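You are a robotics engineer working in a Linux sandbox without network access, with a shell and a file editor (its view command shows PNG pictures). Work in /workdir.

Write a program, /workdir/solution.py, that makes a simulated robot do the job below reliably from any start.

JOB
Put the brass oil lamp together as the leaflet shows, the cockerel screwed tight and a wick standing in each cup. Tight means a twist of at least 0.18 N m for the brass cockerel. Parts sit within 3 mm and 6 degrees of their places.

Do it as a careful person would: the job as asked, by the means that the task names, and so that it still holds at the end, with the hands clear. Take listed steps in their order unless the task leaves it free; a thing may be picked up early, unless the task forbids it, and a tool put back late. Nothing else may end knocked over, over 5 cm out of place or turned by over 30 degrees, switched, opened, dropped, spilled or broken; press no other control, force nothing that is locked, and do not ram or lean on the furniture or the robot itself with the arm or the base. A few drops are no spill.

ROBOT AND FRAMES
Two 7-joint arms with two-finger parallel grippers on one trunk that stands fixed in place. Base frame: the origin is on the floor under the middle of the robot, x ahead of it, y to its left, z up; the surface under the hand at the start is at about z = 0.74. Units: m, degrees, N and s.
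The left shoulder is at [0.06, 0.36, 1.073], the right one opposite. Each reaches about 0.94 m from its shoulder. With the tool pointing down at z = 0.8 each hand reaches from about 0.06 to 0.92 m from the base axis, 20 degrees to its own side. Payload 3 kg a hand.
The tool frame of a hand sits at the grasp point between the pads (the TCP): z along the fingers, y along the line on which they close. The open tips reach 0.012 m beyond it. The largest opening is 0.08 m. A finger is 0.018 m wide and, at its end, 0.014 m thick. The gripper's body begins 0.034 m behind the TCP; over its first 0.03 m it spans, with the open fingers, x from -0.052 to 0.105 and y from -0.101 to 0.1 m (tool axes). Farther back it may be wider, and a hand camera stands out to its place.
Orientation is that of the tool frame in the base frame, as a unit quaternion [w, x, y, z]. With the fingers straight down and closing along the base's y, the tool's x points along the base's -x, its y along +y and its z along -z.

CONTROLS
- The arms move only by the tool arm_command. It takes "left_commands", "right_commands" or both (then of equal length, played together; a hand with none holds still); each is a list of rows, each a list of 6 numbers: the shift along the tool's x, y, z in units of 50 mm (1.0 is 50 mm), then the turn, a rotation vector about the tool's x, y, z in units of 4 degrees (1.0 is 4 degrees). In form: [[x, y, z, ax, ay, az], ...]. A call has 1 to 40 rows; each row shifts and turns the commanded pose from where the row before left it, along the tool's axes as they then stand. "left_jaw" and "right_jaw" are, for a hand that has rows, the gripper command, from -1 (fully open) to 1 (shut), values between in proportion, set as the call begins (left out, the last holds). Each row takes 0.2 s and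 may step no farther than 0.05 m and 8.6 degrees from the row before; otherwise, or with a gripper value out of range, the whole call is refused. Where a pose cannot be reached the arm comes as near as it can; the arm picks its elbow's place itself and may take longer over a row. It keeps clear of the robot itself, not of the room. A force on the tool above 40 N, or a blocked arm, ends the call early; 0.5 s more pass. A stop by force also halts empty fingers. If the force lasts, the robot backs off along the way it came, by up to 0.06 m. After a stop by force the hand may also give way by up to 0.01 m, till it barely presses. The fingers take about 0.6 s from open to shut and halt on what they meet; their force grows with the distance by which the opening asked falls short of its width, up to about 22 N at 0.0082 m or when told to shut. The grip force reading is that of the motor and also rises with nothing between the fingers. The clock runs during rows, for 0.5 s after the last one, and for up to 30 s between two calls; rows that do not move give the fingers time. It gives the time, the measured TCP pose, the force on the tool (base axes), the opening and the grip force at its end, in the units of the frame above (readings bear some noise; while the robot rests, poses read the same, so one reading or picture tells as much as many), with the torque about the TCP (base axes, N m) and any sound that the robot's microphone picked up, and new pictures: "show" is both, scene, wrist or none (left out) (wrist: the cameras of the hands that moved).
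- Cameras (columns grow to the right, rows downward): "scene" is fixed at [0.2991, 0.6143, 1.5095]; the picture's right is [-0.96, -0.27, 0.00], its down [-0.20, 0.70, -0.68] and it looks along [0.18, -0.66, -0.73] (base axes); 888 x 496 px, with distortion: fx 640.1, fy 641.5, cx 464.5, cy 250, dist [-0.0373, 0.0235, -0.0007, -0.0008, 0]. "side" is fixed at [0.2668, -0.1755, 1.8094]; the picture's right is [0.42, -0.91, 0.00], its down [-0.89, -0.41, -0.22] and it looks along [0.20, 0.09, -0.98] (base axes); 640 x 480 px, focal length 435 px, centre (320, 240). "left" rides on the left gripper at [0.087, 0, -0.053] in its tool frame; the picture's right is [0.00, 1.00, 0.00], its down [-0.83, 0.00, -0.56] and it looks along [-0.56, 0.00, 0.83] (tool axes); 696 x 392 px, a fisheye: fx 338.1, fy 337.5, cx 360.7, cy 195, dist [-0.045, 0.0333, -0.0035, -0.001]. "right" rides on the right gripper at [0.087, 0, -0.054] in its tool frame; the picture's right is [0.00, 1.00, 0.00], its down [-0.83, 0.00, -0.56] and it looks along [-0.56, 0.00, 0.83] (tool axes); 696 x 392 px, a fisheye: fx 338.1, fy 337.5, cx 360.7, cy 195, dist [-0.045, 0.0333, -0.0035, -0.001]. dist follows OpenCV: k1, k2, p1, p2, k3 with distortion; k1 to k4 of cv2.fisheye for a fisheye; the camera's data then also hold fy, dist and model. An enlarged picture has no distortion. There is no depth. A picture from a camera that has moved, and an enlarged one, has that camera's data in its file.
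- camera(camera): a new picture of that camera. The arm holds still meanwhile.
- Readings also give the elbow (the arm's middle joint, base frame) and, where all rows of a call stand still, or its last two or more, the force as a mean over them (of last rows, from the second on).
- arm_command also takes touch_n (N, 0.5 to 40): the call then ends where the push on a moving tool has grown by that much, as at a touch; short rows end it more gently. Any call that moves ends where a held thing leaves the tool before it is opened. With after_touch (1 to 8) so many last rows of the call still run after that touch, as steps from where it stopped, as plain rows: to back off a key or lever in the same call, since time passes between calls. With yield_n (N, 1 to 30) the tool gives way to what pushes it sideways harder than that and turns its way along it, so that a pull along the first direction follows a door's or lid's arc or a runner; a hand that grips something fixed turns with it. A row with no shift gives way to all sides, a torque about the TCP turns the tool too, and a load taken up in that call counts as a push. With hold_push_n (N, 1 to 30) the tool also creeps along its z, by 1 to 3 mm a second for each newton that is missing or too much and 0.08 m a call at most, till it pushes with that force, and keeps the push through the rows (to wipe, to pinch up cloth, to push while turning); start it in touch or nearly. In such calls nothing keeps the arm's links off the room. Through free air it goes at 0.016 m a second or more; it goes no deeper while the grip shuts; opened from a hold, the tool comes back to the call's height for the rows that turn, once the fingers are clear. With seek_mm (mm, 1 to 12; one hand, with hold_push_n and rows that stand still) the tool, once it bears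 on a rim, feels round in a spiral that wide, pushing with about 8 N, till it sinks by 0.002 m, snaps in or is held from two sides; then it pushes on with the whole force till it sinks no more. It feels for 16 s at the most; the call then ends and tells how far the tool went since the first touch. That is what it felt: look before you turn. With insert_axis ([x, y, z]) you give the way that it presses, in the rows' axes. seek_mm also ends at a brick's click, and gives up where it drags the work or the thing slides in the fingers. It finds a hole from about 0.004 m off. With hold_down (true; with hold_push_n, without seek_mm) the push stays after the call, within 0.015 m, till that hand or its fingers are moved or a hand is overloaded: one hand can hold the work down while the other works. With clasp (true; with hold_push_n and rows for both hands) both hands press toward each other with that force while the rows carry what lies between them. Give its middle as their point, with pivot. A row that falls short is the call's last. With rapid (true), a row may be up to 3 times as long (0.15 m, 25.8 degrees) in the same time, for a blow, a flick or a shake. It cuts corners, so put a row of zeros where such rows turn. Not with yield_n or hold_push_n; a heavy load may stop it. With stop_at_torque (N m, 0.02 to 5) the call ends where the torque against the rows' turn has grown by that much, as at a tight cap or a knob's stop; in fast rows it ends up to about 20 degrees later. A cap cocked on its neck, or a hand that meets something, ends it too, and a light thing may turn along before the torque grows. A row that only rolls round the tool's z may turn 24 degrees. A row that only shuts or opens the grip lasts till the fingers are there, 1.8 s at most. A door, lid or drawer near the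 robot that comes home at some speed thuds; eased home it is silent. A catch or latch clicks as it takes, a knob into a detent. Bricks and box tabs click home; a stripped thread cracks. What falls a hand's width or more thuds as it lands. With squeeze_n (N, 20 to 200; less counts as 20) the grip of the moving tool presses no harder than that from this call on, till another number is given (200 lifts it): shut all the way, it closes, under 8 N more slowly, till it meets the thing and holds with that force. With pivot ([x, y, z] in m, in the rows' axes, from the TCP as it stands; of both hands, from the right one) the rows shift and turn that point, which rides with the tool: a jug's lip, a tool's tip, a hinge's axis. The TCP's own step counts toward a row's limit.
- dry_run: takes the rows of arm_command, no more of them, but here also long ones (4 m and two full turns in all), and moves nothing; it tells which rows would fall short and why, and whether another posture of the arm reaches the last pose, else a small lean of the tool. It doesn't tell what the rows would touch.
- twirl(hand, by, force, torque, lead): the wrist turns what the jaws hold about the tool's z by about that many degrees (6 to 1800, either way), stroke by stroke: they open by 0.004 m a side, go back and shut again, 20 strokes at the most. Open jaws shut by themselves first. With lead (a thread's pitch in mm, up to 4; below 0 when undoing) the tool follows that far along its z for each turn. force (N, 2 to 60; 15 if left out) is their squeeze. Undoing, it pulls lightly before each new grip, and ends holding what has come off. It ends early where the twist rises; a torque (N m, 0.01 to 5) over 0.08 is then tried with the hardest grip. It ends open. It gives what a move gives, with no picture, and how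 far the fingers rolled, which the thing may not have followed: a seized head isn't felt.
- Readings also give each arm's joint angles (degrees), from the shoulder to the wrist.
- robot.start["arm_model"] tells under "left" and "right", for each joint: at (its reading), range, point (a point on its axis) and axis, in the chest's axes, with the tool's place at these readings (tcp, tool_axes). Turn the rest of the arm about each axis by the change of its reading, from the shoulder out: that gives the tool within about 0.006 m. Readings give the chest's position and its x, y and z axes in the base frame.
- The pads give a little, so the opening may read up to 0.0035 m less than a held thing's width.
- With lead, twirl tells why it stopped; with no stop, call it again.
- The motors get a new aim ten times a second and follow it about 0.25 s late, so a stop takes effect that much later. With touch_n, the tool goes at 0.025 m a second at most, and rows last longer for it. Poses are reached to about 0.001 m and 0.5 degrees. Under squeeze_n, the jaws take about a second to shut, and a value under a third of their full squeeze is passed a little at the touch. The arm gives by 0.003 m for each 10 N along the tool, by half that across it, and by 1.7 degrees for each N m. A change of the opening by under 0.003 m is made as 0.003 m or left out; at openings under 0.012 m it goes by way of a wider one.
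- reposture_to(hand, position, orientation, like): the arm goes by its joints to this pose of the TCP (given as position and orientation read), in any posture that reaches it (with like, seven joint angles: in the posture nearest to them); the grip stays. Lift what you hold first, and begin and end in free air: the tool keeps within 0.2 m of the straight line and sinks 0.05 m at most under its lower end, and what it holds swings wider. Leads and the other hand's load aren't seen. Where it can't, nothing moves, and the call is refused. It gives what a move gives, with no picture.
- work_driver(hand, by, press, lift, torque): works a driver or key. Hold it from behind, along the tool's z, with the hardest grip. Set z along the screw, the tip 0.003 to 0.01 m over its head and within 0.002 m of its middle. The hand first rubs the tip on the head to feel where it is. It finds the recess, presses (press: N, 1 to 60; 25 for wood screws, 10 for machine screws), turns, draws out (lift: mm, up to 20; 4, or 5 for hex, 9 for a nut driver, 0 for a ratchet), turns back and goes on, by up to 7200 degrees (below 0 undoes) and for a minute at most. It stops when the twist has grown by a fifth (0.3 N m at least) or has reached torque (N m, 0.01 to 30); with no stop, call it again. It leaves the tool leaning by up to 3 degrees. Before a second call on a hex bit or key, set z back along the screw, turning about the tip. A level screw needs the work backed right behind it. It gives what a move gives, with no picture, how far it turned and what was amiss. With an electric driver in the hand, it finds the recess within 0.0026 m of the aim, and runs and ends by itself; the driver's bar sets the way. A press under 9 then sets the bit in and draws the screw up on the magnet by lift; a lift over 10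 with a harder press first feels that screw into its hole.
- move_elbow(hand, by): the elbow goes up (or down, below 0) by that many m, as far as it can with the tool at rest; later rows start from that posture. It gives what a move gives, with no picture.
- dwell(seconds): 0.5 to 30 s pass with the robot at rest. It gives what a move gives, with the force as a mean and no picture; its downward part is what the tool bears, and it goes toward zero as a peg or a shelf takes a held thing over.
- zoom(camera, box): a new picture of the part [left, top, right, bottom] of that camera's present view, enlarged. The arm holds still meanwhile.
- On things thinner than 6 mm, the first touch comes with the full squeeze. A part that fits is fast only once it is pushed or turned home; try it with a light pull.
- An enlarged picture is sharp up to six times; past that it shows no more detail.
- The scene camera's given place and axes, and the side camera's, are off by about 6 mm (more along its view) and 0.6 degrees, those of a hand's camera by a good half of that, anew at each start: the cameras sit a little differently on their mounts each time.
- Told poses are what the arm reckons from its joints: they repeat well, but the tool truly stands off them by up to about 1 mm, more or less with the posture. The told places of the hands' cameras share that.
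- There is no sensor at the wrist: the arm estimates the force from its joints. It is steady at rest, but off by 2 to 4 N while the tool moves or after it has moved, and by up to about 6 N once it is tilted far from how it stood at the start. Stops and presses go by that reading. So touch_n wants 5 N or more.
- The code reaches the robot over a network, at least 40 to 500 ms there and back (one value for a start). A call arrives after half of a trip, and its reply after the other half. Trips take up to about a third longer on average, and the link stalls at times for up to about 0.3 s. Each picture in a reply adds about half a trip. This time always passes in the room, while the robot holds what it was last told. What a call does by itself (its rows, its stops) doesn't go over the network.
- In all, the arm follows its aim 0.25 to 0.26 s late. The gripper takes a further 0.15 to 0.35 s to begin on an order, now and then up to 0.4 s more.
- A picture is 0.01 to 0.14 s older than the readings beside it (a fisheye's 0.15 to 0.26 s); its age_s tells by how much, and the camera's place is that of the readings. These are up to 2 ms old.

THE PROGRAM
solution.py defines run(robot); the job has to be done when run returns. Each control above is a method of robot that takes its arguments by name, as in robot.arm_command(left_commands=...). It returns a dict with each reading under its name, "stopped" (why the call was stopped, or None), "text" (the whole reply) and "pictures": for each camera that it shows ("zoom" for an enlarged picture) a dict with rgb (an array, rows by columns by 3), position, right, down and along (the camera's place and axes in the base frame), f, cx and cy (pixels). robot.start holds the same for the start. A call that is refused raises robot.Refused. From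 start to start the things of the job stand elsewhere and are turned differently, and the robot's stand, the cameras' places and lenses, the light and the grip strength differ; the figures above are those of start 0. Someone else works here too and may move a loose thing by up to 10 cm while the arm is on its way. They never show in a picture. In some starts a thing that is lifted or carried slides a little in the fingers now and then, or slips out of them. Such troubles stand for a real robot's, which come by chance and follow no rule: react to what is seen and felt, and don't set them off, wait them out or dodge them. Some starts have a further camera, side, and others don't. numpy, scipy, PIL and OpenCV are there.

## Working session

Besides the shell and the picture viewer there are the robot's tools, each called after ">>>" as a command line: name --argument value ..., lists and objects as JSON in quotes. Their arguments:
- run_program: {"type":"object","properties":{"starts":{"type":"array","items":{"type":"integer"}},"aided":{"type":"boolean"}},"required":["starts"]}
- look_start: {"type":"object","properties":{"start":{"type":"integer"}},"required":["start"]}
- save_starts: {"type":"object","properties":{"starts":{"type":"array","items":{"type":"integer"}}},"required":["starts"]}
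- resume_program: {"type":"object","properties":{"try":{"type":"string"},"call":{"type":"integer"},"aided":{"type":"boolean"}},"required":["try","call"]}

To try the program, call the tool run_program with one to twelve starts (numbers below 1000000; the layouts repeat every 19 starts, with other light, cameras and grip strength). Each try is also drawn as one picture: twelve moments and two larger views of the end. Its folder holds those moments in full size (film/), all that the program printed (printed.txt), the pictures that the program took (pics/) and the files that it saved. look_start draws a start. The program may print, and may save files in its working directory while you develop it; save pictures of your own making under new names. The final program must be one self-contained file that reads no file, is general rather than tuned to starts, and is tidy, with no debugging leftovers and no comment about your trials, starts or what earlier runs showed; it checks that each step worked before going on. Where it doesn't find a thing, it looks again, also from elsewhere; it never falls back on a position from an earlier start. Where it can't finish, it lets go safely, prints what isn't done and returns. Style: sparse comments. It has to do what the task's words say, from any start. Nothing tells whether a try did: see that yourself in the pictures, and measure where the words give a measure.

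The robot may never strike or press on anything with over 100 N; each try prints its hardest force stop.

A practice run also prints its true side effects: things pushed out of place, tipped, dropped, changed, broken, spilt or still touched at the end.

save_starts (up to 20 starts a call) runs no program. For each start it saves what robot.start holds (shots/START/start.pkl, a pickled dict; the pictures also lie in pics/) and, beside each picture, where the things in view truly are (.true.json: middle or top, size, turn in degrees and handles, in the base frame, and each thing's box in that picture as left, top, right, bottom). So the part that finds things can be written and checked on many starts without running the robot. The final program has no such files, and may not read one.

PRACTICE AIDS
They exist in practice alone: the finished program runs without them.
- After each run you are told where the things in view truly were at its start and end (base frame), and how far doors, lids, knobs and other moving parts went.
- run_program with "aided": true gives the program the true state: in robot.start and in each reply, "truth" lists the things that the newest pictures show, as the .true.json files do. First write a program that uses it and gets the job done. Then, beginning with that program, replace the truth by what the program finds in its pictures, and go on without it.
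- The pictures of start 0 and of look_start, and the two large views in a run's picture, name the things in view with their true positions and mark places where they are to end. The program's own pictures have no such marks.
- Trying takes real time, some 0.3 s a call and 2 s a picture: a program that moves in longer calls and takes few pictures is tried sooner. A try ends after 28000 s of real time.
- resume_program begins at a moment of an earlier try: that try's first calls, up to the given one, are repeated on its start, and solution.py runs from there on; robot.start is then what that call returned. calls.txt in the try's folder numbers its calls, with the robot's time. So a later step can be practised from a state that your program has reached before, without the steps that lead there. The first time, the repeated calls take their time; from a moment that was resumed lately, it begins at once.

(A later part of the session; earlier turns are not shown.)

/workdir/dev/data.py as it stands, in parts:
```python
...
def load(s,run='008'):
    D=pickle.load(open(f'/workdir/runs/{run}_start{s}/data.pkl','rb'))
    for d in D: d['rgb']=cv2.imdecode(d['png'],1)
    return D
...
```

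```bash
cd /workdir; cat src/g_plan.py
```

```text
# ---------------------------------------------------------------- planning

STACK = {"foot": 0.0, "bulbous stem": 0.050, "crown": 0.106, "ribbed stem": 0.128, "cockerel": 0.170}
PLACES = [(kind, frame(height * UP)) for kind, height in STACK.items()] + [
    (kind, shifted(ring, height * UP)) for kind, height in (("cup", 0.105), ("wick", 0.116)) for ring in RINGS]
FOOT, BULB, CROWN, RIB, COCKEREL = range(5)
ROD_TIP = TABLE + HEIGHT["foot"]
ROD_GRIP_FLOOR = ROD_TIP - 0.031

GRIP_HEIGHT = {"foot": 0.157, "bulbous stem": 0.058, "crown": 0.023, "ribbed stem": 0.039, "cockerel": 0.050,
               "cup": 0.022, "wick": 0.033}
GRIP_WIDTH = {"foot": 0.008, "bulbous stem": 0.0265, "crown": 0.0265, "ribbed stem": 0.0265, "cockerel": 0.008,
              "cup": 0.0428, "wick": 0.005}
OPENING = {kind: max(width + 0.015, 0.022) for kind, width in GRIP_WIDTH.items()} | {"foot": 0.03, "cockerel": 0.03}
SYMMETRY = {"crown": 72, "cockerel": 180}

# A grip is the tool's tilt and its yaw against the part. Cups and wicks go in with the hand leaning off the cockerel.
FITTING_GRIPS = {"foot": [(0, 0), (15, 0), (-15, 0)], "bulbous stem": [(0, 0)], "ribbed stem": [(0, 0)],
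                 "crown": [(0, 0), (0, 24), (0, 48)], "cockerel": [(0, 0)],
                 "cup": [(-18, 0), (-24, 0), (-29, 0)], "wick": [(-24, 0), (-18, 0), (-30, 0)]}
ANY_GRIPS = {kind: [(tilt, yaw) for tilt in (0, -18, 18, -28, 32, 44, *[54] * (kind == "wick"))
                    for yaw in sorted({yaw for _, yaw in grips})] for kind, grips in FITTING_GRIPS.items()}
LEAST_EASE = 0.25


class Lamp:
    def __init__(self, pose):
        self.pose, self.fitted, self.beak = pose, {FOOT}, 0.0

    def part(self, place):
        kind, own = PLACES[place]
        return Part(kind, self.pose @ own @ frame(z=self.beak * (place == COCKEREL)))

    def shape(self, but=None):
        return [piece for place in self.fitted - {but} for piece in self.part(place).shape]

    def finished(self, but=()):
        """All that will stand there, with the cockerel facing every way."""
        parts = [self.part(place) for place in range(len(PLACES)) if place not in but]
        parts += [Part("cockerel", self.part(COCKEREL).pose @ frame(z=yaw)) for yaw in range(24, 360, 24)]
        return [piece for part in parts for piece in part.shape]

    def open_places(self):
        """The places of the leaflet's next step."""
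        waiting = [place for place in range(len(PLACES)) if place not in self.fitted]
        return [place for place in waiting if PLACES[place][0] == PLACES[waiting[0]][0]]


class Station:
    """Where a part is taken up or let go, the yaws that the tool may have against it there, and what stands near."""

    def __init__(self, part, room, things, yaws=None, sweep=0, place=None):
        self.part, self.sweep, self.place = part, sweep, place
        self.yaws = yaws or range(0, 360, SYMMETRY.get(part.kind, 15))
        grip = part.pose[:3, 3] + GRIP_HEIGHT[part.kind] * UP
        self.skin, self.fixed = (points[(norm(points - grip, axis=1) < 0.3) & (points[:, 2] > grip[2] - 0.035)]
                                 for points in (thinned(skin_of(things), 0.003), room.points))
        tall = np.vstack([skin_of(things), room.points])
        self.tall = thinned(tall[(norm(tall - grip, axis=1) < 0.5) & (tall[:, 2] > grip[2] + 0.03)], 0.02)
        self.stances = {}

    def tool(self, grip, yaw):
        return self.part.pose @ tool_at(GRIP_HEIGHT[self.part.kind] * UP, yaw + grip[1], grip[0])

    def eases(self, hand, tool):
        hover, _ = approach(tool)
        for pose in (tool, drawn_back(hover, -0.045), hover, None):
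            pose = shifted(hover, (overhead(hand, hover) - hover)[:3, 3] / 2) if pose is None else pose
            posture = Posture(hand, pose)
            yield min(posture.roll_spare / 45, (STRETCH[1] - posture.stretch) / 0.03, (posture.stretch - STRETCH[0]) / 0.06)
            yield off_hand(self.skin, pose, OPENING[self.part.kind], 0.015)
            yield off_hand(self.fixed, pose, OPENING[self.part.kind], 0.025)
            yield posture.clearance(self.tall) / 0.03


def thinned(points, cell):
    return points[np.unique(np.floor(points / cell) @ (1e8, 1e4, 1), return_index=True)[1]]


def station_on(lamp, place, room, things):
    part = lamp.part(place)
    if part.kind not in STACK:
        return Station(part, room, things, range(135, 226, 15), place=place)
    part.pose[2, 3] = max(part.pose[2, 3], ROD_GRIP_FLOOR - GRIP_HEIGHT[part.kind])
    if part.kind == "cockerel":
        return Station(part, room, [], range(0, 360, 15), 180, place)
    return Station(part, room, [], place=place)


def approach(tool):
    """The poses from which the hand looks at a station, and from which it goes straight down to it."""
    above = shifted(tool, 0.015 * UP)
    return drawn_back(above, 0.085), above


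@dataclass
class Way:
    ease: float
    hand: str
    source: Station
    take: np.ndarray
    goal: Station
    leave: np.ndarray


class Planner:
    def __init__(self, room):
        self.room, self.barred = room, []

    def ease(self, hand, station, tool, floor=0.0):
        """The least reach and clearance on the way to the tool's pose; 1 is plenty, `floor` or less counts as 0."""
        if any(hand == other and (np.array(mismatch(tool, pose)) < (0.012, 5)).all() for other, pose in self.barred):
            return 0.0
        least = 1.0
        for value in station.eases(hand, tool):
            least = min(least, value)
            if least <= floor:
                return 0.0
        return least

    def stance(self, hand, station, grip):
        """The easiest pose of the tool at the station, with its ease."""
        if (hand, grip) not in station.stances:
            best = 0.0, None
            if norm((station.part.pose[:3, 3] - SHOULDER[hand])[:2]) < 0.93:
                for yaw in sorted(station.yaws, key=lambda y: -Posture(hand, station.tool(grip, y)).roll_spare):
                    floor = max(best[0], LEAST_EASE)
                    ease = 1.0
                    for back in range(0, station.sweep + 1, 45):
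                        ease = ease and min(ease, self.ease(hand, station, station.tool(grip, yaw - back), floor))
                    if ease > best[0]:
                        best = ease, station.tool(grip, yaw)
                    if ease >= 1:
                        break
            station.stances[hand, grip] = best
        return station.stances[hand, grip]

    def hands_for(self, station, grips):
        return {hand: max(self.stance(hand, station, grip)[0] for grip in grips[station.part.kind]) for hand in HANDS}

    def way(self, source, goal, grips):
        ways = []
        for hand, (rank, grip) in itertools.product(HANDS, enumerate(grips[source.part.kind])):
            first, take = self.stance(hand, source, grip)
            second, leave = self.stance(hand, goal, grip) if first else (0, None)
            if second:
                ease = (min(first, second) + 0.2 * max(first, second)) * 0.95 ** rank
                ways.append(Way(ease, hand, source, take, goal, leave))
        return max(ways, key=lambda way: way.ease, default=None)

    def best_way(self, sources, goals):
        """The easiest of the ways that together serve the most goals."""
        ways = [[self.way(source, goal, FITTING_GRIPS) for goal in goals] for source in sources]
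        worth = np.array([[1 + way.ease if way else 0 for way in row] for row in ways])
        row, col = max(zip(*linear_sum_assignment(worth, maximize=True)), key=lambda pair: worth[pair])
        return ways[row][col]

    def lamp_at(self, point, wanted):
        """The lamp at the point with its crown turned for the best access; None if none has the wanted ease."""
        best = wanted, None
        for heading in range(0, 72, 12):
            lamp, eases = Lamp(frame(point, z=heading)), []
            for place in sorted(range(COCKEREL, len(PLACES)), key=lambda p: -lamp.part(p).pose[0, 3]):
                own = [p for p in range(place, len(PLACES)) if (p - place) % 5 == 0]
                eases.append(self.hands_for(station_on(lamp, place, self.room, lamp.finished(own)), FITTING_GRIPS).values())
                if max(eases[-1]) < wanted:
                    break
            else:
                worth = min(map(max, eases)) + 0.2 * np.mean([sum(both) for both in eases])
                best = max(best, (worth, lamp), key=lambda pair: pair[0])
        return best[1]

    def spots(self, radius, step):
        """Points of the table with that much room about them."""
        grid = [np.array([x, y, TABLE]) for x in np.arange(0.3, 0.8, step) for y in np.arange(-0.42, 0.43, step)]
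        return [spot for spot in grid if self.room.on_table(spot, radius)]

    def clearance(self, start, end):
        """How far a stretch of line on the table keeps from what else stands there."""
        return off_line(self.room.points[:, :2], start[:2], end[:2]).min(initial=1.0)
```

```bash
cd /workdir; cat dev/tsurv.py dev/tplan.py dev/mkworld.py dev/data.py dev/viz.py dev/cal.py dev/sheet.py; cat solution.py | head -120; ls runs
```

```text
from viz import *
from data import *
import pickle,time,sys
from sheet import sheet
M=pickle.load(open('mounts.pkl','rb'))
def tool(r,h):
    q=r[h+'_orientation'];T=frame(r[h+'_position']);T[:3,:3]=Rotation.from_quat([*q[1:],q[0]]).as_matrix();return T
def overviews(s,cal=True,n=8):
    D=[d for d in load(s) if d['tag']=='survey'][:n]
    T={}
    for d in D:
        for t in d['truth']: T[t['name'],tuple(t['centre'])]=t
    O=[Overview(View(d,M[s,d['cam']] if cal else None)) for d in D]
    for o,d in zip(O,D): o.ignore(placed(fingers(.08),tool(d['r'],d['cam'])))
    return O,[t for t in T.values() if t['name'] in NAME]
def find(O):
    foot=max(agreed(O,'foot',SHAPES['foot'][:1],upright('foot')),key=lambda p:p.strength)
    for o in O:o.ignore(foot.shape)
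    return [foot]+[p for p in strongest([p for k in COUNT if k!='foot' for p in agreed(O,k,SHAPES[k],upright(k))],overlap) if p.strength>.6]
if __name__=='__main__':
  ims=[]
  for s in S:
    t0=time.time();O,T=overviews(s);F=find(O);t1=time.time()
    good=[];out=[]
    for p in F:
        t=min(T,key=lambda t:apart(tpose(t),p.pose));ok=NAME[t['name']]==p.kind and apart(tpose(t),p.pose)<.012
        out.append(f"{'' if ok else '!!'}{p.kind[:3]}:{p.strength:.2f}/{apart(tpose(t),p.pose)*1000:.0f}"+(f"/y{wrap(bearing(p.pose[:,0])-bearing(tpose(t)[:,0]),72 if p.kind=='crown' else 360):.0f}" if p.kind in HEADINGS else ''))
        if ok:good.append(p)
    print(s,len(good),len(T),' '.join(out),round(t1-t0,1))
    for o in O:
        for p in good:o.ignore(p.shape)
    W=Surroundings(O,good);print(round(time.time()-t1,1))
    im=cv2.applyColorMap((W.heights*900).astype(np.uint8),cv2.COLORMAP_JET);im[W.heights==0]=0;im[(W.heights==0)&W.table]=(60,70,90)
    im=cv2.resize(im,None,fx=2,fy=2,interpolation=cv2.INTER_NEAREST)
    for p in good: cv2.circle(im,tuple((W.cell_of(p.pose[:3,3])[1::-1]*2).astype(int)),int(RADIUS[p.kind]*400),(255,255,255))
    for t in {tuple(t['centre']):t for d in load(s) for t in d['truth'] if t['name'] not in NAME and 'size' in t}.values(): cv2.circle(im,tuple((W.cell_of(np.array(t['centre']))[1::-1]*2).astype(int)),int(t['size'][0]*200),(255,0,255))
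    ims.append(im[::-1,::-1].copy())
  sheet(ims,'a.jpg',3,600,420)
from lamp import *
import pickle,time
Wd=pickle.load(open('worlds.pkl','rb'))
for s,(F,W) in Wd.items():
    P=Planner(W);t0=time.time();foot=F[0].pose[:3,3]
    L=P.lamp_at(foot,.25);print(s,np.round(foot[:2],2),'clear %.2f'%P.clearance(foot,foot),L and round(bearing(L.pose[:,0])),round(time.time()-t0,1))
    if L:
        print('   ',[ '/'.join('%.1f'%v for v in P.hands_for(station_on(L,p,W,L.finished([q for q in range(p,15) if (q-p)%5==0])),FITTING_GRIPS).values()) for p in range(1,15)])
    L=L or Lamp(frame(foot));t0=time.time()
    out=[]
    for p in F[1:]:
        th=[x for q in F[1:] if q is not p for x in q.shape]
        a=P.hands_for(Station(p,W,th+L.shape()),ANY_GRIPS);b=P.hands_for(Station(p,W,th+(L.finished() if p.kind not in('crown','bulbous stem') else L.shape())),FITTING_GRIPS)
        out.append(f"{p.kind[:3]} {max(a.values()):.1f}:{b['left']:.1f}/{b['right']:.1f}")
    print('   ',' '.join(sorted(out)),round(time.time()-t0,1))
from tsurv import *
Wd={}
for s in S:
    O,T=overviews(s);F=[p for p in find(O) if p.strength>.68]
    for o in O:
        for p in F:o.ignore(p.shape)
    Wd[s]=(F,Surroundings(O,F))
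pickle.dump(Wd,open('worlds.pkl','wb'))
import pickle,cv2,numpy as np
def load(s,run='008'):
    D=pickle.load(open(f'/workdir/runs/{run}_start{s}/data.pkl','rb'))
    for d in D: d['rgb']=cv2.imdecode(d['png'],1)
    return D
S=[0,2,4,7,9,13,14,15]
from lamp import *
def overlay(view,shape,pose,screens=(),im=None,txt=''):
    m=Match(view,shape,lambda x:inv(view.pose)@pose,screens)
    im=view.rgb[...,::-1].copy() if im is None else im
    if m.lay(None):
        tol=max(1.2,0.3*m.scale);o,c=m.nearest(None,2*tol)
        for u,oo,cc in zip(m.pixels(None),o,c):
            cv2.circle(im,tuple(np.round(u*8).astype(int)),10,(0,255,0) if abs(oo)<tol and cc>.25 else (255,0,255),-1,cv2.LINE_AA,3)
    cv2.putText(im,txt,(5,25),0,0.8,(255,255,255),2)
    return im
NAME={'lamp foot':'foot','five-armed crown':'crown','brass cockerel':'cockerel','oil cup':'cup','cotton wick':'wick','bulbous stem':'bulbous stem','ribbed stem':'ribbed stem'}
def tpose(t):
    k=NAME[t['name']];p=np.array([*t['centre'][:2],t['foot_top_z'][0]]);y=t['yaw']
    if k=='crown': y+=90;p=p-0.0065*toward(y)
    return frame(p,z=y)
def target(d):
    name=d['tag'].split(' ',1)[1] if ' ' in d['tag'] else 'lamp foot';p=d['r'][d['cam']+'_position']
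    return min((t for t in d['truth'] if t['name']==name),key=lambda t:np.hypot(t['centre'][0]-p[0],t['centre'][1]-p[1]))
from viz import *
from data import *
import pickle
def calib(ds,guess,shape=None):
    shape=shape or SHAPES['foot']
    views=[View(d) for d in ds];firsts=[]
    for v in views:
        Q,s=locate(v,shape,lambda x:shifted(guess,x),[.02,.02,.01],[span(.014,.002),span(.014,.002),span(.006,.003)],blur_mm=1.5);firsts.append(Q[:3,3])
    # linear start
    A=np.vstack([np.c_[np.eye(3)[:,:2],-v.told[:3,:3]] for v in views]);b=np.concatenate([f-guess[:3,3] for f in firsts])
    x0=np.r_[np.linalg.solve(A.T@A+np.diag([0,0,.01,.01,.01]),A.T@b),0,0,0]
    ms=[Match(v,shape,lambda x,v=v:inv(v.told@twist(x[2:]))@shifted(guess,[x[0],x[1],0])) for v in views]
    x,s=refine(ms,x0,[.02,.02,.005,.005,.005,.008,.008,.008],(3,2,1.5,1,.7,.5,.4,.4,.4))
    return x,[m.score(x) for m in ms]
if __name__=='__main__':
    M={}
    for s in S:
        D=load(s)
        for h in HANDS:
            ds=[d for d in D if d['tag']=='calib' and d['cam']==h];g=tpose(target(ds[-1]))
            x,sc=calib(ds,g);M[s,h]=x[2:]
            print(s,h,np.round(x[:5]*1000,1),np.round(np.degrees(x[5:]),2),np.round(sc,2),[target(d)['centre'][:2] for d in ds[::3]])
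    pickle.dump(M,open('mounts.pkl','wb'))
import cv2,numpy as np,sys
def sheet(paths,out,cols=4,w=480,h=400):
    ims=[]
    for p in paths:
        im=cv2.imread(p) if isinstance(p,str) else p
        o=np.zeros((h,w,3),np.uint8)
        if im is not None:
            s=min(w/im.shape[1],h/im.shape[0]);im=cv2.resize(im,None,fx=s,fy=s,interpolation=cv2.INTER_AREA)
            o[:min(h,im.shape[0]),:min(w,im.shape[1])]=im[:h,:w]
        if isinstance(p,str): cv2.putText(o,p.split('/')[-1][:-4],(4,16),0,0.55,(0,255,0),1)
        ims.append(o)
    while len(ims)%cols: ims.append(ims[0]*0)
    cv2.imwrite(out,np.vstack([np.hstack(ims[i:i+cols]) for i in range(0,len(ims),cols)]))
if __name__=='__main__':
    sheet(sys.argv[5:],sys.argv[1],int(sys.argv[2]),int(sys.argv[3]),int(sys.argv[4]))
import numpy as np, cv2, pickle, time
from scipy.spatial.transform import Rotation as Rot
def rmat(q): return Rot.from_quat([q[1],q[2],q[3],q[0]]).as_matrix()
def down(yaw=0,tilt=0):
    return Rot.from_euler('z',yaw,degrees=True).as_matrix()@Rot.from_euler('y',tilt,degrees=True).as_matrix()@np.diag([-1.,1,-1])
def proj(c,P):
    d=np.asarray(P)-c['position']; x,y,z=d@c['right'],d@c['down'],d@c['along']
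    if c.get('model')=='fisheye':
        r=np.hypot(x,y);th=np.arctan2(r,z);k=c['dist'];td=th*(1+k[0]*th**2+k[1]*th**4+k[2]*th**6+k[3]*th**8)
        return np.array([c['cx']+c['f']*td*x/r,c['cy']+c['fy']*td*y/r])
    return np.array([c['cx']+c['f']*x/z,c['cy']+c['f']*y/z])
class B:
    def __init__(s,robot):
        s.robot=robot;s.r=robot.start;s.aim={h:s.pose(h) for h in('left','right')};s.out={};s.cams={k:v for k,v in robot.start.get('pictures',{}).items()}
    def pose(s,h): return np.array(s.r[h+'_position']),rmat(s.r[h+'_orientation'])
    def rep(s,h,tag=''):
        r=s.r;print(tag,h,r['time'],r[h+'_position'],r[h+'_orientation'],'F',r[h+'_ft_force'],'M',r[h+'_moment'],'gap',r[h+'_finger_gap'],r[h+'_grip_force'],r['stopped'],[k for k in r if k not in s.robot.start and 'allow' not in k and k!='truth'])
    def cmd(s,h,rows,tag='',**kw):
        if 'jaw' in kw: kw[h+'_jaw']=kw.pop('jaw')
        s.r=s.robot.arm_command(**{h+'_commands':rows},**kw);s.cams.update(s.r.get('pictures') or {});s.rep(h,tag);return s.r
    def move(s,h,p,R=None,step=0.04,tag='',**kw):
        p=np.array(p,float);p0,R0=s.aim[h]
        if R is None:R=R0
        rv=Rot.from_matrix(R0.T@R).as_rotvec()
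        n=int(max(1,np.ceil(np.linalg.norm(p-p0)/step),np.ceil(np.degrees(np.linalg.norm(rv))/8)))
        rows=[]
        for i in range(n):
            Ri=R0@Rot.from_rotvec(rv*i/n).as_matrix()
            rows.append(list(Ri.T@(p-p0)/n/0.05)+list(np.degrees(rv)/n/4))
        rows.append([0]*6)
        r=s.cmd(h,rows,tag=tag+str(np.round(p,4)),**kw)
        s.aim[h]=s.pose(h) if r['stopped'] else (p,R)
        return r
    def jaw(s,h,gap,**kw): return s.cmd(h,[[0]*6],jaw=float(np.clip(1-gap/0.04,-1,1)),tag='jaw',**kw)
    def cam(s,c):
        s.cams[c]=s.robot.camera(camera=c)['pictures'][c];return s.cams[c]
    def campose(s,h):
        return s.cam(h)
    def zoom(s,name,cam,P,rad,c=None):
        c=c or s.cams[cam];u=proj(c,P);w=rad*c['f']/np.linalg.norm(np.asarray(P)-c['position'])
        H,W=c['rgb'].shape[:2]
        box=[max(0,u[0]-w),max(0,u[1]-w),min(W,u[0]+w),min(H,u[1]+w)]
        z=s.robot.zoom(camera=cam,box=[int(b) for b in box]);p=z['pictures']['zoom']
        cv2.imwrite(name+'.png',p['rgb'][...,::-1]);p=dict(p);p['r']={k:v for k,v in s.r.items() if k not in('pictures','text')};s.out[name]=p
    def save(s): pickle.dump(s.out,open('zooms.pkl','wb'))
    def sync(s,h): s.aim[h]=s.pose(h)
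    def truth(s,names=None):
        T=s.robot.camera(camera='side')['truth'];T=T['things'] if isinstance(T,dict) else T
        for t in T:
            if names and t['name'] in names: print('   T',t['name'],t['centre'],t['yaw'],t['tilt'],t['foot_top_z'],{k:v for k,v in t.items() if k not in('name','centre','yaw','tilt','foot_top_z','size','box')})
        return T
MOUNT=np.array([0.087,0,-0.053]);AX=np.array([[0,1,0],[-0.8262,0,-0.5634],[-0.5634,0,0.8262]])
def run(robot):
    b=B(robot);h='right';A=np.array([0.5238,-0.005])
    b.move('left',[0.36,0.48,1.10],down(0))
    def zoom(name,P,rad):
        c=b.cam(h);cv2.imwrite(name+'_w.png',c['rgb'][...,::-1]);b.zoom(name,h,P,rad)
    def near(name,p):
        T=b.robot.camera(camera='side')['truth']
        for t in T:
            if t['name']==name and np.hypot(*(np.array(t['centre'][:2])-p[:2]))<0.03: print('   T',t['name'],t['centre'],t['tilt'],t['foot_top_z'],'off',np.round((np.array(t['centre'][:2])-p[:2])*1000,1))
    def job(name,src,zg,gap,az,err,ztop,zlow,touch,tag,tilt=-18):
        R=down(20,tilt);p=np.array([*src,zg])
        b.move(h,[*(p-R[:,2]*0.06)[:2],1.0],R,jaw=1-gap/0.04);b.move(h,p-R[:,2]*0.06,R);zoom(tag+'_pre',p,0.04)
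        b.move(h,p,R,step=0.015);b.jaw(h,0);b.move(h,p+[0,0,0.05],R,step=0.02);zoom(tag+'_held',p+[0,0,0.045],0.035)
        b.move(h,[*src,1.03],R)
        d=np.array([np.cos(np.radians(az)),np.sin(np.radians(az))]);q=A+0.068*d;R=down(az-180,tilt)
        b.move(h,[*(q+0.04*d),1.03],R);b.move(h,[*(q+0.015*d),ztop+0.04],R);zoom(tag+'_over',[*q,0.86],0.05)
        b.move(h,[*(q+err),ztop+0.006],R,step=0.01);zoom(tag+'_low',[*q,0.862],0.04)
        b.move(h,[*(q+err),zlow],R,step=0.002,**({'touch_n':touch} if touch else {}));near(name,q)
        b.jaw(h,gap);near(name,q);p=b.aim[h][0]
        b.move(h,p-R[:,2]*0.06,R,step=0.015);zoom(tag+'_done',[*q,0.868],0.04);b.move(h,[*(q+0.04*d),1.03],R);near(name,q)
    job('oil cup',[0.574,-0.167],0.762,0.06,234,np.array([0,0]),0.875,0.860,6,'c1')
    job('oil cup',[0.53,-0.242],0.762,0.06,162,np.array([0,0.002]),0.875,0.860,6,'c2')
    job('oil cup',[0.659,-0.188],0.762,0.06,306,np.array([0.0035,0]),0.875,0.860,6,'c3')
    job('cotton wick',[0.588,-0.243],0.773,0.025,234,np.array([0,0]),0.90,0.878,5,'w1')
    job('cotton wick',[0.544,-0.3],0.773,0.025,162,np.array([0,0.002]),0.90,0.892,0,'w2')
    b.save();print('.'*1400)
002_start0
003_start0
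004_start0
005_start0
006_start0
007_start0
008_start0
008_start13
008_start14
008_start15
008_start2
008_start4
008_start7
008_start9
009_start0
```

View /workdir/dev/lay.png

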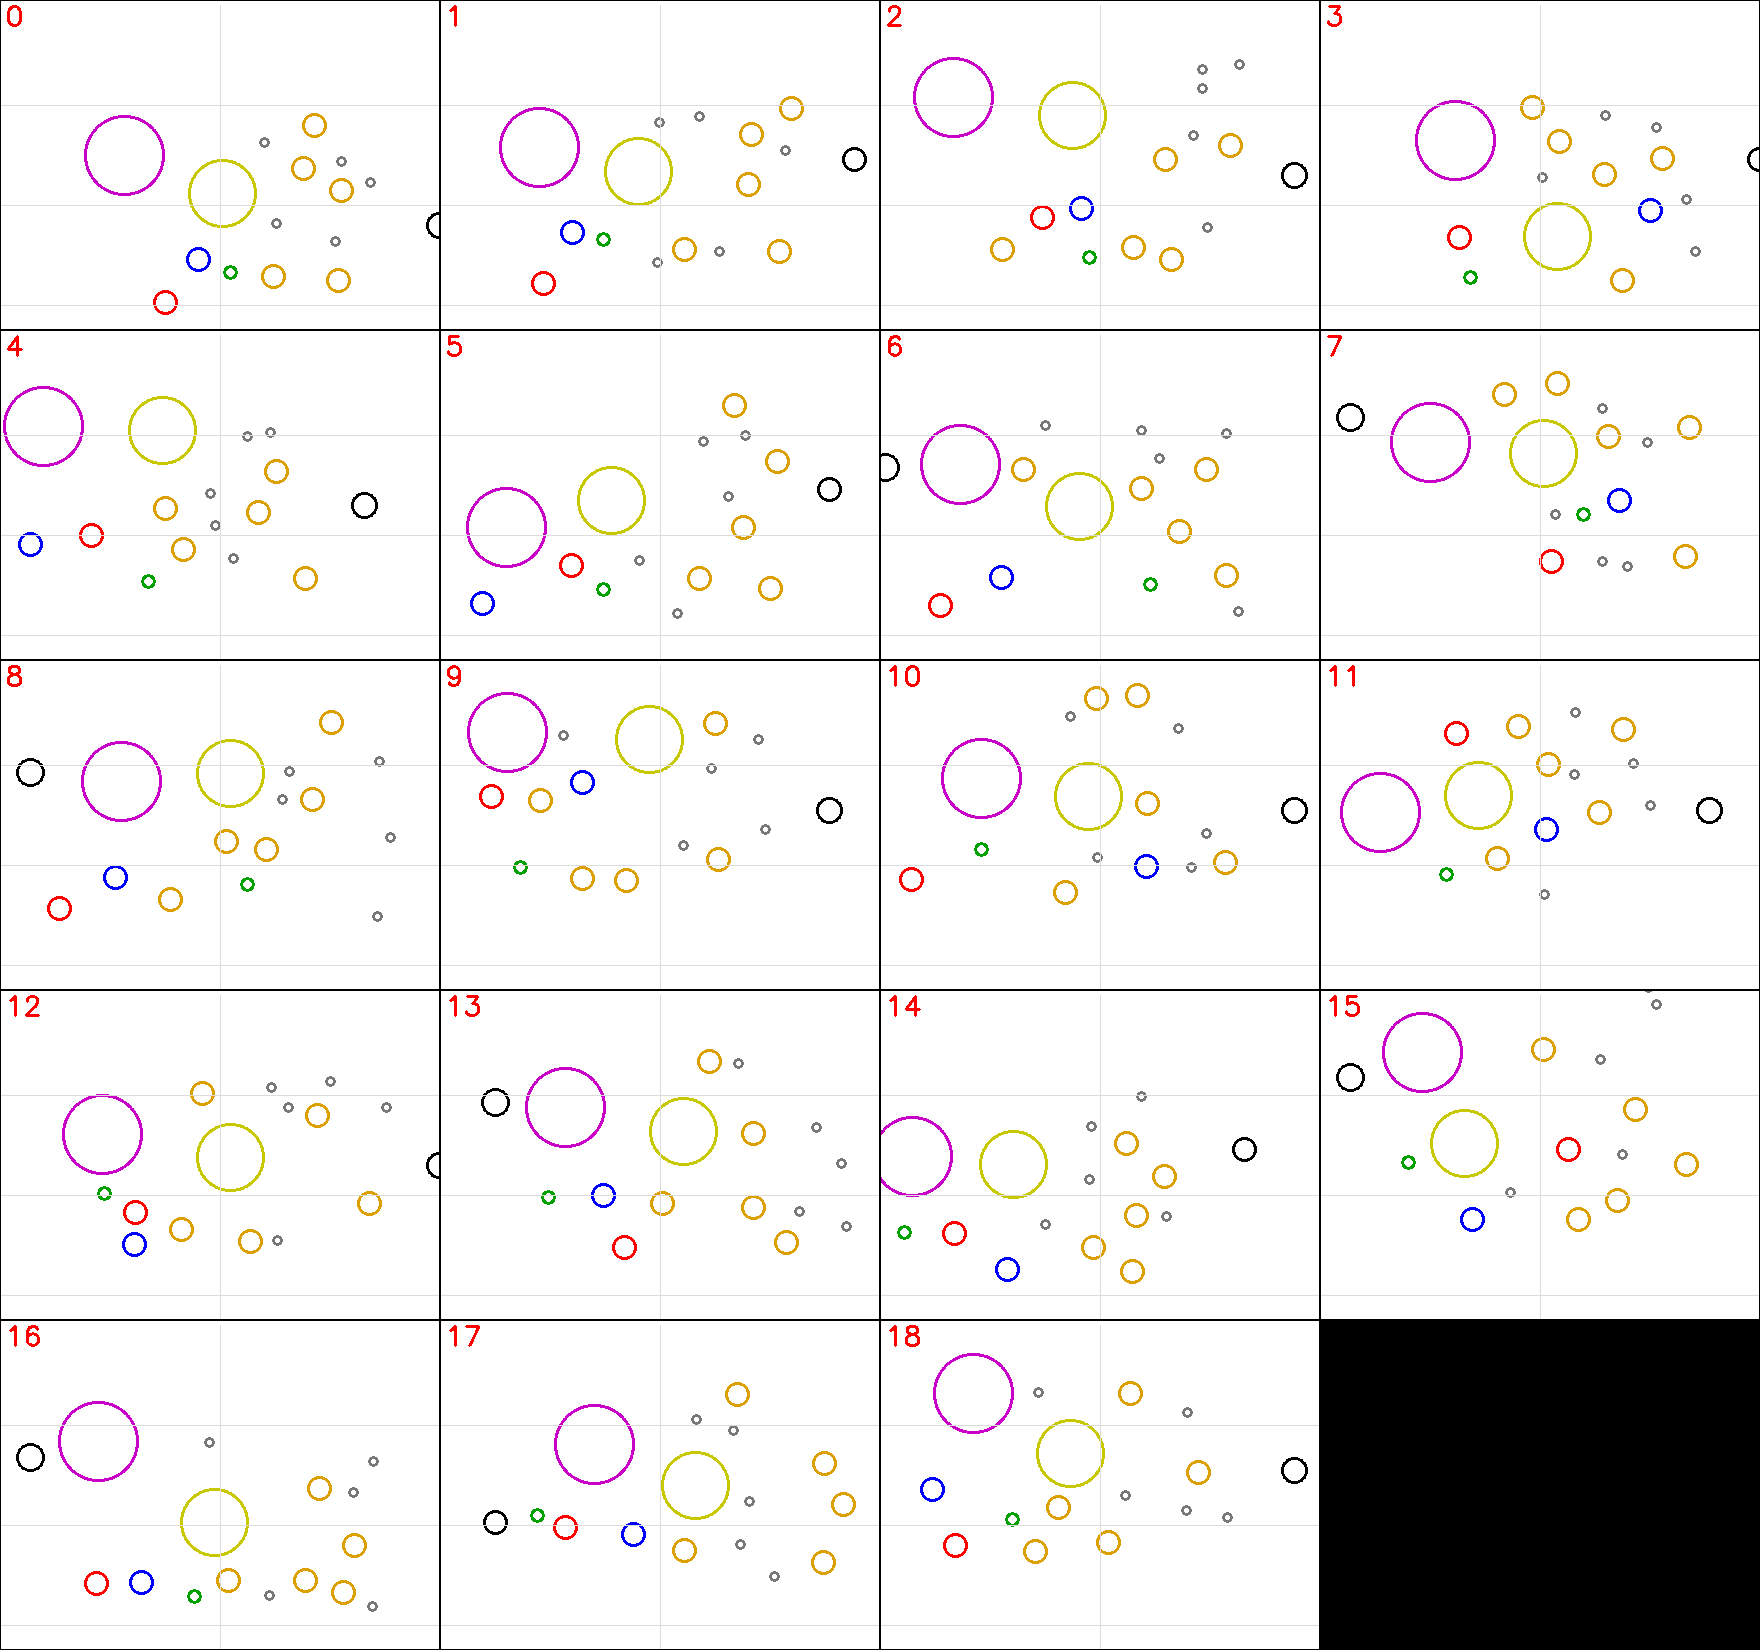

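View /workdir/start0/pics/000_scene.png

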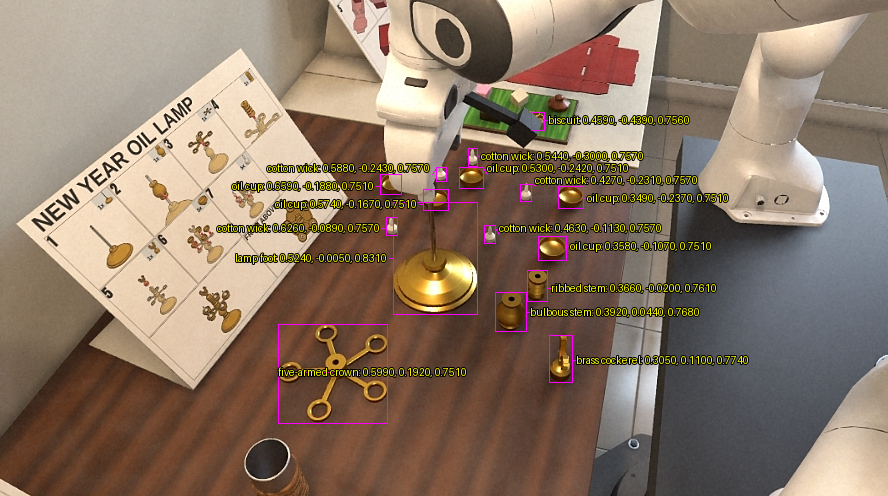

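```bash
cd /workdir; sed -n 1,200p dev/collect.py | tail -45; python3 - <<'E'
import pickle
for s in range(19):
    d=pickle.load(open(f'shots/{s}/start.pkl','rb'))
    print(s,d['left_position'],d['left_orientation'],d['right_position'],d['right_orientation'],list(d['pictures']))
print([k for k in d])
E
ls runs/009_start0 runs/009_start0/film; head -12 runs/009_start0/calls.txt | cut -c1-250
```

```text
    for c,p in robot.start['pictures'].items(): keep('start',c,p,robot.start,robot.start['truth']);last[c]=p
    def go(tag=None,**T):
        n=max(int(max(1,np.ceil(np.linalg.norm(np.array(t[0])-aim[h][0])/0.045),np.ceil(np.hypot(t[1]-aim[h][1],t[2]-aim[h][2])/8.2))) for h,t in T.items())
        r=robot.arm_command(**{h+'_commands':rows_to(*aim[h],np.array(t[0]),t[1],t[2],n) for h,t in T.items()},show='wrist' if tag else 'none')
        last['r']=r
        for h,t in T.items():
            aim[h]=(np.array(t[0],float),t[1],t[2]);e=np.array(r[h+'_position'])-t[0]
            ang=np.degrees(Rot.from_matrix(down(t[1],t[2]).T@rmat(r[h+'_orientation'])).magnitude())
            if np.linalg.norm(e)>0.003 or ang>1.5 or r['stopped']:print('MISS',h,t,np.round(e,4),round(ang,1),r[h+'_joint angles'],r['stopped'])
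            if tag: keep(tag,h,r['pictures'][h],r,r['truth']);last[h]=r['pictures'][h]
    def zoom(tag,h,pts):
        r=last['r'];R=rmat(r[h+'_orientation']);c=dict(last[h]);c['position']=r[h+'_position']+R@MOUNT
        c['right'],c['down'],c['along']=AX@R.T
        u=np.array([proj(c,P) for P in pts]);m=(u.min(0)+u.max(0))/2;w=max(58,(u.max(0)-u.min(0)).max()/2+10)
        m=np.clip(m,w,[696-w,392-w])
        z=robot.zoom(camera=h,box=[int(m[0]-w),int(m[1]-w),int(m[0]+w),int(m[1]+w)]);keep(tag,h,z['pictures']['zoom'],r,z['truth'])
    def cyl(c,r,z): return [np.array([c[0]+r*np.cos(a),c[1]+r*np.sin(a),z]) for a in np.arange(8)*np.pi/4]
    for x,y,z,yaw,t in [(0.60,0.19,1.09,0,15),(0.38,0.19,1.10,0,15),(0.42,0.45,1.10,-45,10),(0.70,0.45,1.10,-80,10)][::1]:
        go('survey',left=([x,y,z],yaw,t),right=([x,-y,z],-yaw,t))
    park={'left':([0.36,0.48,1.10],0,0),'right':([0.36,-0.48,1.10],0,0)}
    go(**park)
    T={}
    for p in D:
        for t in p['truth']: T[(t['name'],tuple(t['centre']))]=t
    T=list(T.values());foot=[t for t in T if t['name']=='lamp foot'][0]['centre']
    rng=np.random.default_rng(int(foot[0]*1000))
    for h,s in (('left',1),('right',-1)):
        sh=np.array([0.06,0.36*s]);d=np.array(foot[:2])-sh;L=np.linalg.norm(d);q=sh+d*min(1,0.75/L);al=np.degrees(np.arctan2(d[1],d[0]))
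        go(**{h:([*q,1.06],al+s*90,0)})
        for rel in (90,0,-90,-180):
            go(**{h:([*q,1.0],al+s*rel,0)});zoom('calib',h,cyl(foot,0.07,0.745)+cyl(foot,0.01,0.925))
        go(**{h:([*q,1.02],0,0)})
        seen=set()
        for t in T:
            c=np.array(t['centre']);d=c[:2]-sh
            if t['name'] in seen or t['name'] not in (('bulbous stem','ribbed stem','five-armed crown','brass cockerel') if s>0 else ('oil cup','cotton wick')) or np.linalg.norm(d)>0.74 or c[0]>0.8: continue
            seen.add(t['name']);yaw=rng.uniform(-25,25)
            go(**{h:([c[0],c[1],1.02],yaw,0)});go('hover '+t['name'],**{h:([c[0],c[1],0.905],yaw,0)})
            rad=0.09 if 'crown' in t['name'] else 0.028
            zoom('zoom '+t['name'],h,cyl(c,rad,0.74)+cyl(c,rad,t['foot_top_z'][1]));go(**{h:([c[0],c[1],1.02],yaw,0)})
        go(**{h:([*aim[h][0][:2],1.1],0,0)});go(**{h:park[h]})
    print(robot.dry_run(left_commands=[[-10,0,0,0,0,0],[-4,0,0,0,0,0]]))
    print(robot.dry_run(left_commands=[[-1,0,0,0,0,0],[0,0,0,0,0,-50]]))
    print(robot.dry_run(left_commands=[[-1,0,0,0,0,0],[0,0,1,0,0,0]]))
    pickle.dump(D,open('data.pkl','wb'))
0 [0.4791, 0.0762, 1.049] [-0.001, 0.0, 1.0, 0.0] [0.4539, -0.4159, 0.9937] [0.0, -0.001, 1.0, 0.0] ['scene', 'right', 'left', 'side']
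1 [0.6665, 0.1975, 1.0448] [0.0, 0.0, 1.0, 0.0] [0.5576, -0.2484, 1.0378] [0.0, 0.0, 1.0, 0.0] ['scene', 'right', 'left', 'side']
2 [0.5287, 0.1861, 1.0864] [0.0, 0.0, 1.0, 0.0] [0.4718, -0.3054, 1.0001] [0.0, 0.0, 1.0, 0.0] ['scene', 'right', 'left', 'side']
3 [0.5093, 0.0788, 1.0209] [0.0, -0.001, 1.0, 0.0] [0.5513, -0.4016, 1.0324] [-0.001, 0.0, 1.0, 0.0] ['scene', 'right', 'left', 'side']
4 [0.6341, 0.2753, 1.0269] [0.0, 0.0, 1.0, 0.0] [0.5735, -0.2215, 0.9873] [0.0, 0.0, 1.0, 0.0] ['scene', 'right', 'left', 'side']
5 [0.5133, 0.2885, 1.0287] [-0.001, 0.0, 1.0, 0.0] [0.5944, -0.219, 0.995] [-0.001, -0.001, 1.0, 0.0] ['scene', 'right', 'left', 'side']
6 [0.5323, 0.2112, 0.986] [0.0, 0.0, 1.0, 0.0] [0.49, -0.2504, 1.0487] [0.0, 0.0, 1.0, 0.001] ['scene', 'right', 'left', 'side']
7 [0.652, 0.2023, 1.029] [0.0, 0.002, 1.0, 0.001] [0.4312, -0.3187, 1.0748] [0.0, 0.0, 1.0, 0.0] ['scene', 'right', 'left', 'side']
8 [0.5664, 0.0984, 0.9973] [0.0, 0.0, 1.0, 0.0] [0.4238, -0.2999, 1.0955] [0.0, 0.0, 1.0, 0.0] ['scene', 'right', 'left', 'side']
9 [0.6255, 0.2641, 1.0594] [0.001, -0.001, 1.0, 0.0] [0.6027, -0.2154, 1.0577] [0.0, 0.0, 1.0, 0.0] ['scene', 'right', 'left', 'side']
10 [0.5077, 0.2837, 1.0526] [0.0, 0.0, 1.0, 0.0] [0.6291, -0.2483, 1.019] [0.0, 0.0, 1.0, 0.0] ['scene', 'right', 'left', 'side']
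11 [0.4937, 0.2311, 1.0081] [0.0, 0.0, 1.0, 0.0] [0.5098, -0.175, 1.0553] [0.0, 0.0, 1.0, 0.0] ['scene', 'right', 'left', 'side']
12 [0.5206, 0.2264, 1.0414] [0.0, 0.0, 1.0, 0.0] [0.5819, -0.3509, 1.0609] [0.0, 0.0, 1.0, 0.0] ['scene', 'right', 'left', 'side']
13 [0.6202, 0.1796, 1.0703] [0.0, 0.0, 1.0, 0.0] [0.4571, -0.273, 1.027] [-0.001, 0.001, 1.0, 0.0] ['scene', 'right', 'left', 'side']
14 [0.5128, 0.2785, 1.024] [0.0, -0.002, 1.0, 0.0] [0.5864, -0.1158, 1.0389] [0.0, 0.0, 1.0, 0.0] ['scene', 'right', 'left', 'side']
15 [0.6081, 0.2319, 0.9985] [0.0, 0.0, 1.0, 0.0] [0.5929, -0.2046, 1.0933] [0.0, -0.001, 1.0, 0.0] ['scene', 'right', 'left', 'side']
16 [0.4967, 0.1583, 1.0011] [0.0, 0.0, 1.0, 0.0] [0.4938, -0.2712, 1.0779] [0.001, 0.0, 1.0, 0.0] ['scene', 'right', 'left', 'side']
17 [0.4793, 0.0724, 1.0115] [0.0, 0.0, 1.0, 0.0] [0.4104, -0.3385, 1.067] [0.0, 0.0, 1.0, 0.0] ['scene', 'right', 'left', 'side']
18 [0.4816, 0.2215, 1.0368] [0.0, 0.0, 1.0, 0.0] [0.6207, -0.1958, 1.044] [0.0, 0.0, 1.0, 0.0] ['scene', 'right', 'left', 'side']
['stopped', 'text', 'time', 'left_position', 'left_orientation', 'left_ft_force', 'left_moment', 'left_finger_gap', 'left_grip_force', 'left_joint angles', 'left_elbow', 'right_position', 'right_orientation', 'right_ft_force', 'right_moment', 'right_finger_gap', 'right_grip_force', 'right_joint angles', 'right_elbow', 'chest position', 'chest axes', 'pictures', 'arm_model']
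runs/009_start0:
c1_done.png
c1_done_w.png
c1_held.png
c1_held_w.png
c1_low.png
c1_low_w.png
c1_over.png
c1_over_w.png
c1_pre.png
c1_pre_w.png
c2_done.png
c2_done_w.png
c2_held.png
c2_held_w.png
c2_low.png
c2_low_w.png
c2_over.png
c2_over_w.png
c2_pre.png
c2_pre_w.png
c3_done.png
c3_done_w.png
c3_held.png
c3_held_w.png
c3_low.png
c3_low_w.png
c3_over.png
c3_over_w.png
c3_pre.png
c3_pre_w.png
calls.txt
film
film.png
pics
printed.txt
solution.py
w1_done.png
w1_done_w.png
w1_held.png
w1_held_w.png
w1_low.png
w1_low_w.png
w1_over.png
w1_over_w.png
w1_pre.png
w1_pre_w.png
w2_done.png
w2_done_w.png
w2_held.png
w2_held_w.png
w2_low.png
w2_low_w.png
w2_over.png
w2_over_w.png
w2_pre.png
w2_pre_w.png
zooms.pkl

runs/009_start0/film:
00_91s.png
01_104s.png
02_133s.png
03_156s.png
04_178s.png
05_200s.png
06_235s.png
07_263s.png
08_292s.png
09_326s.png
10_385s.png
11_424s.png
1 0.2 s camera
2 0.6 s camera
3 2.4 s arm_command
4 4.4 s arm_command
5 6.6 s arm_command
6 8.4 s arm_command
7 10.7 s arm_command
8 12.5 s arm_command
9 13.8 s arm_command
10 16.2 s arm_command
11 20.6 s arm_command
12 22.1 s arm_command
```

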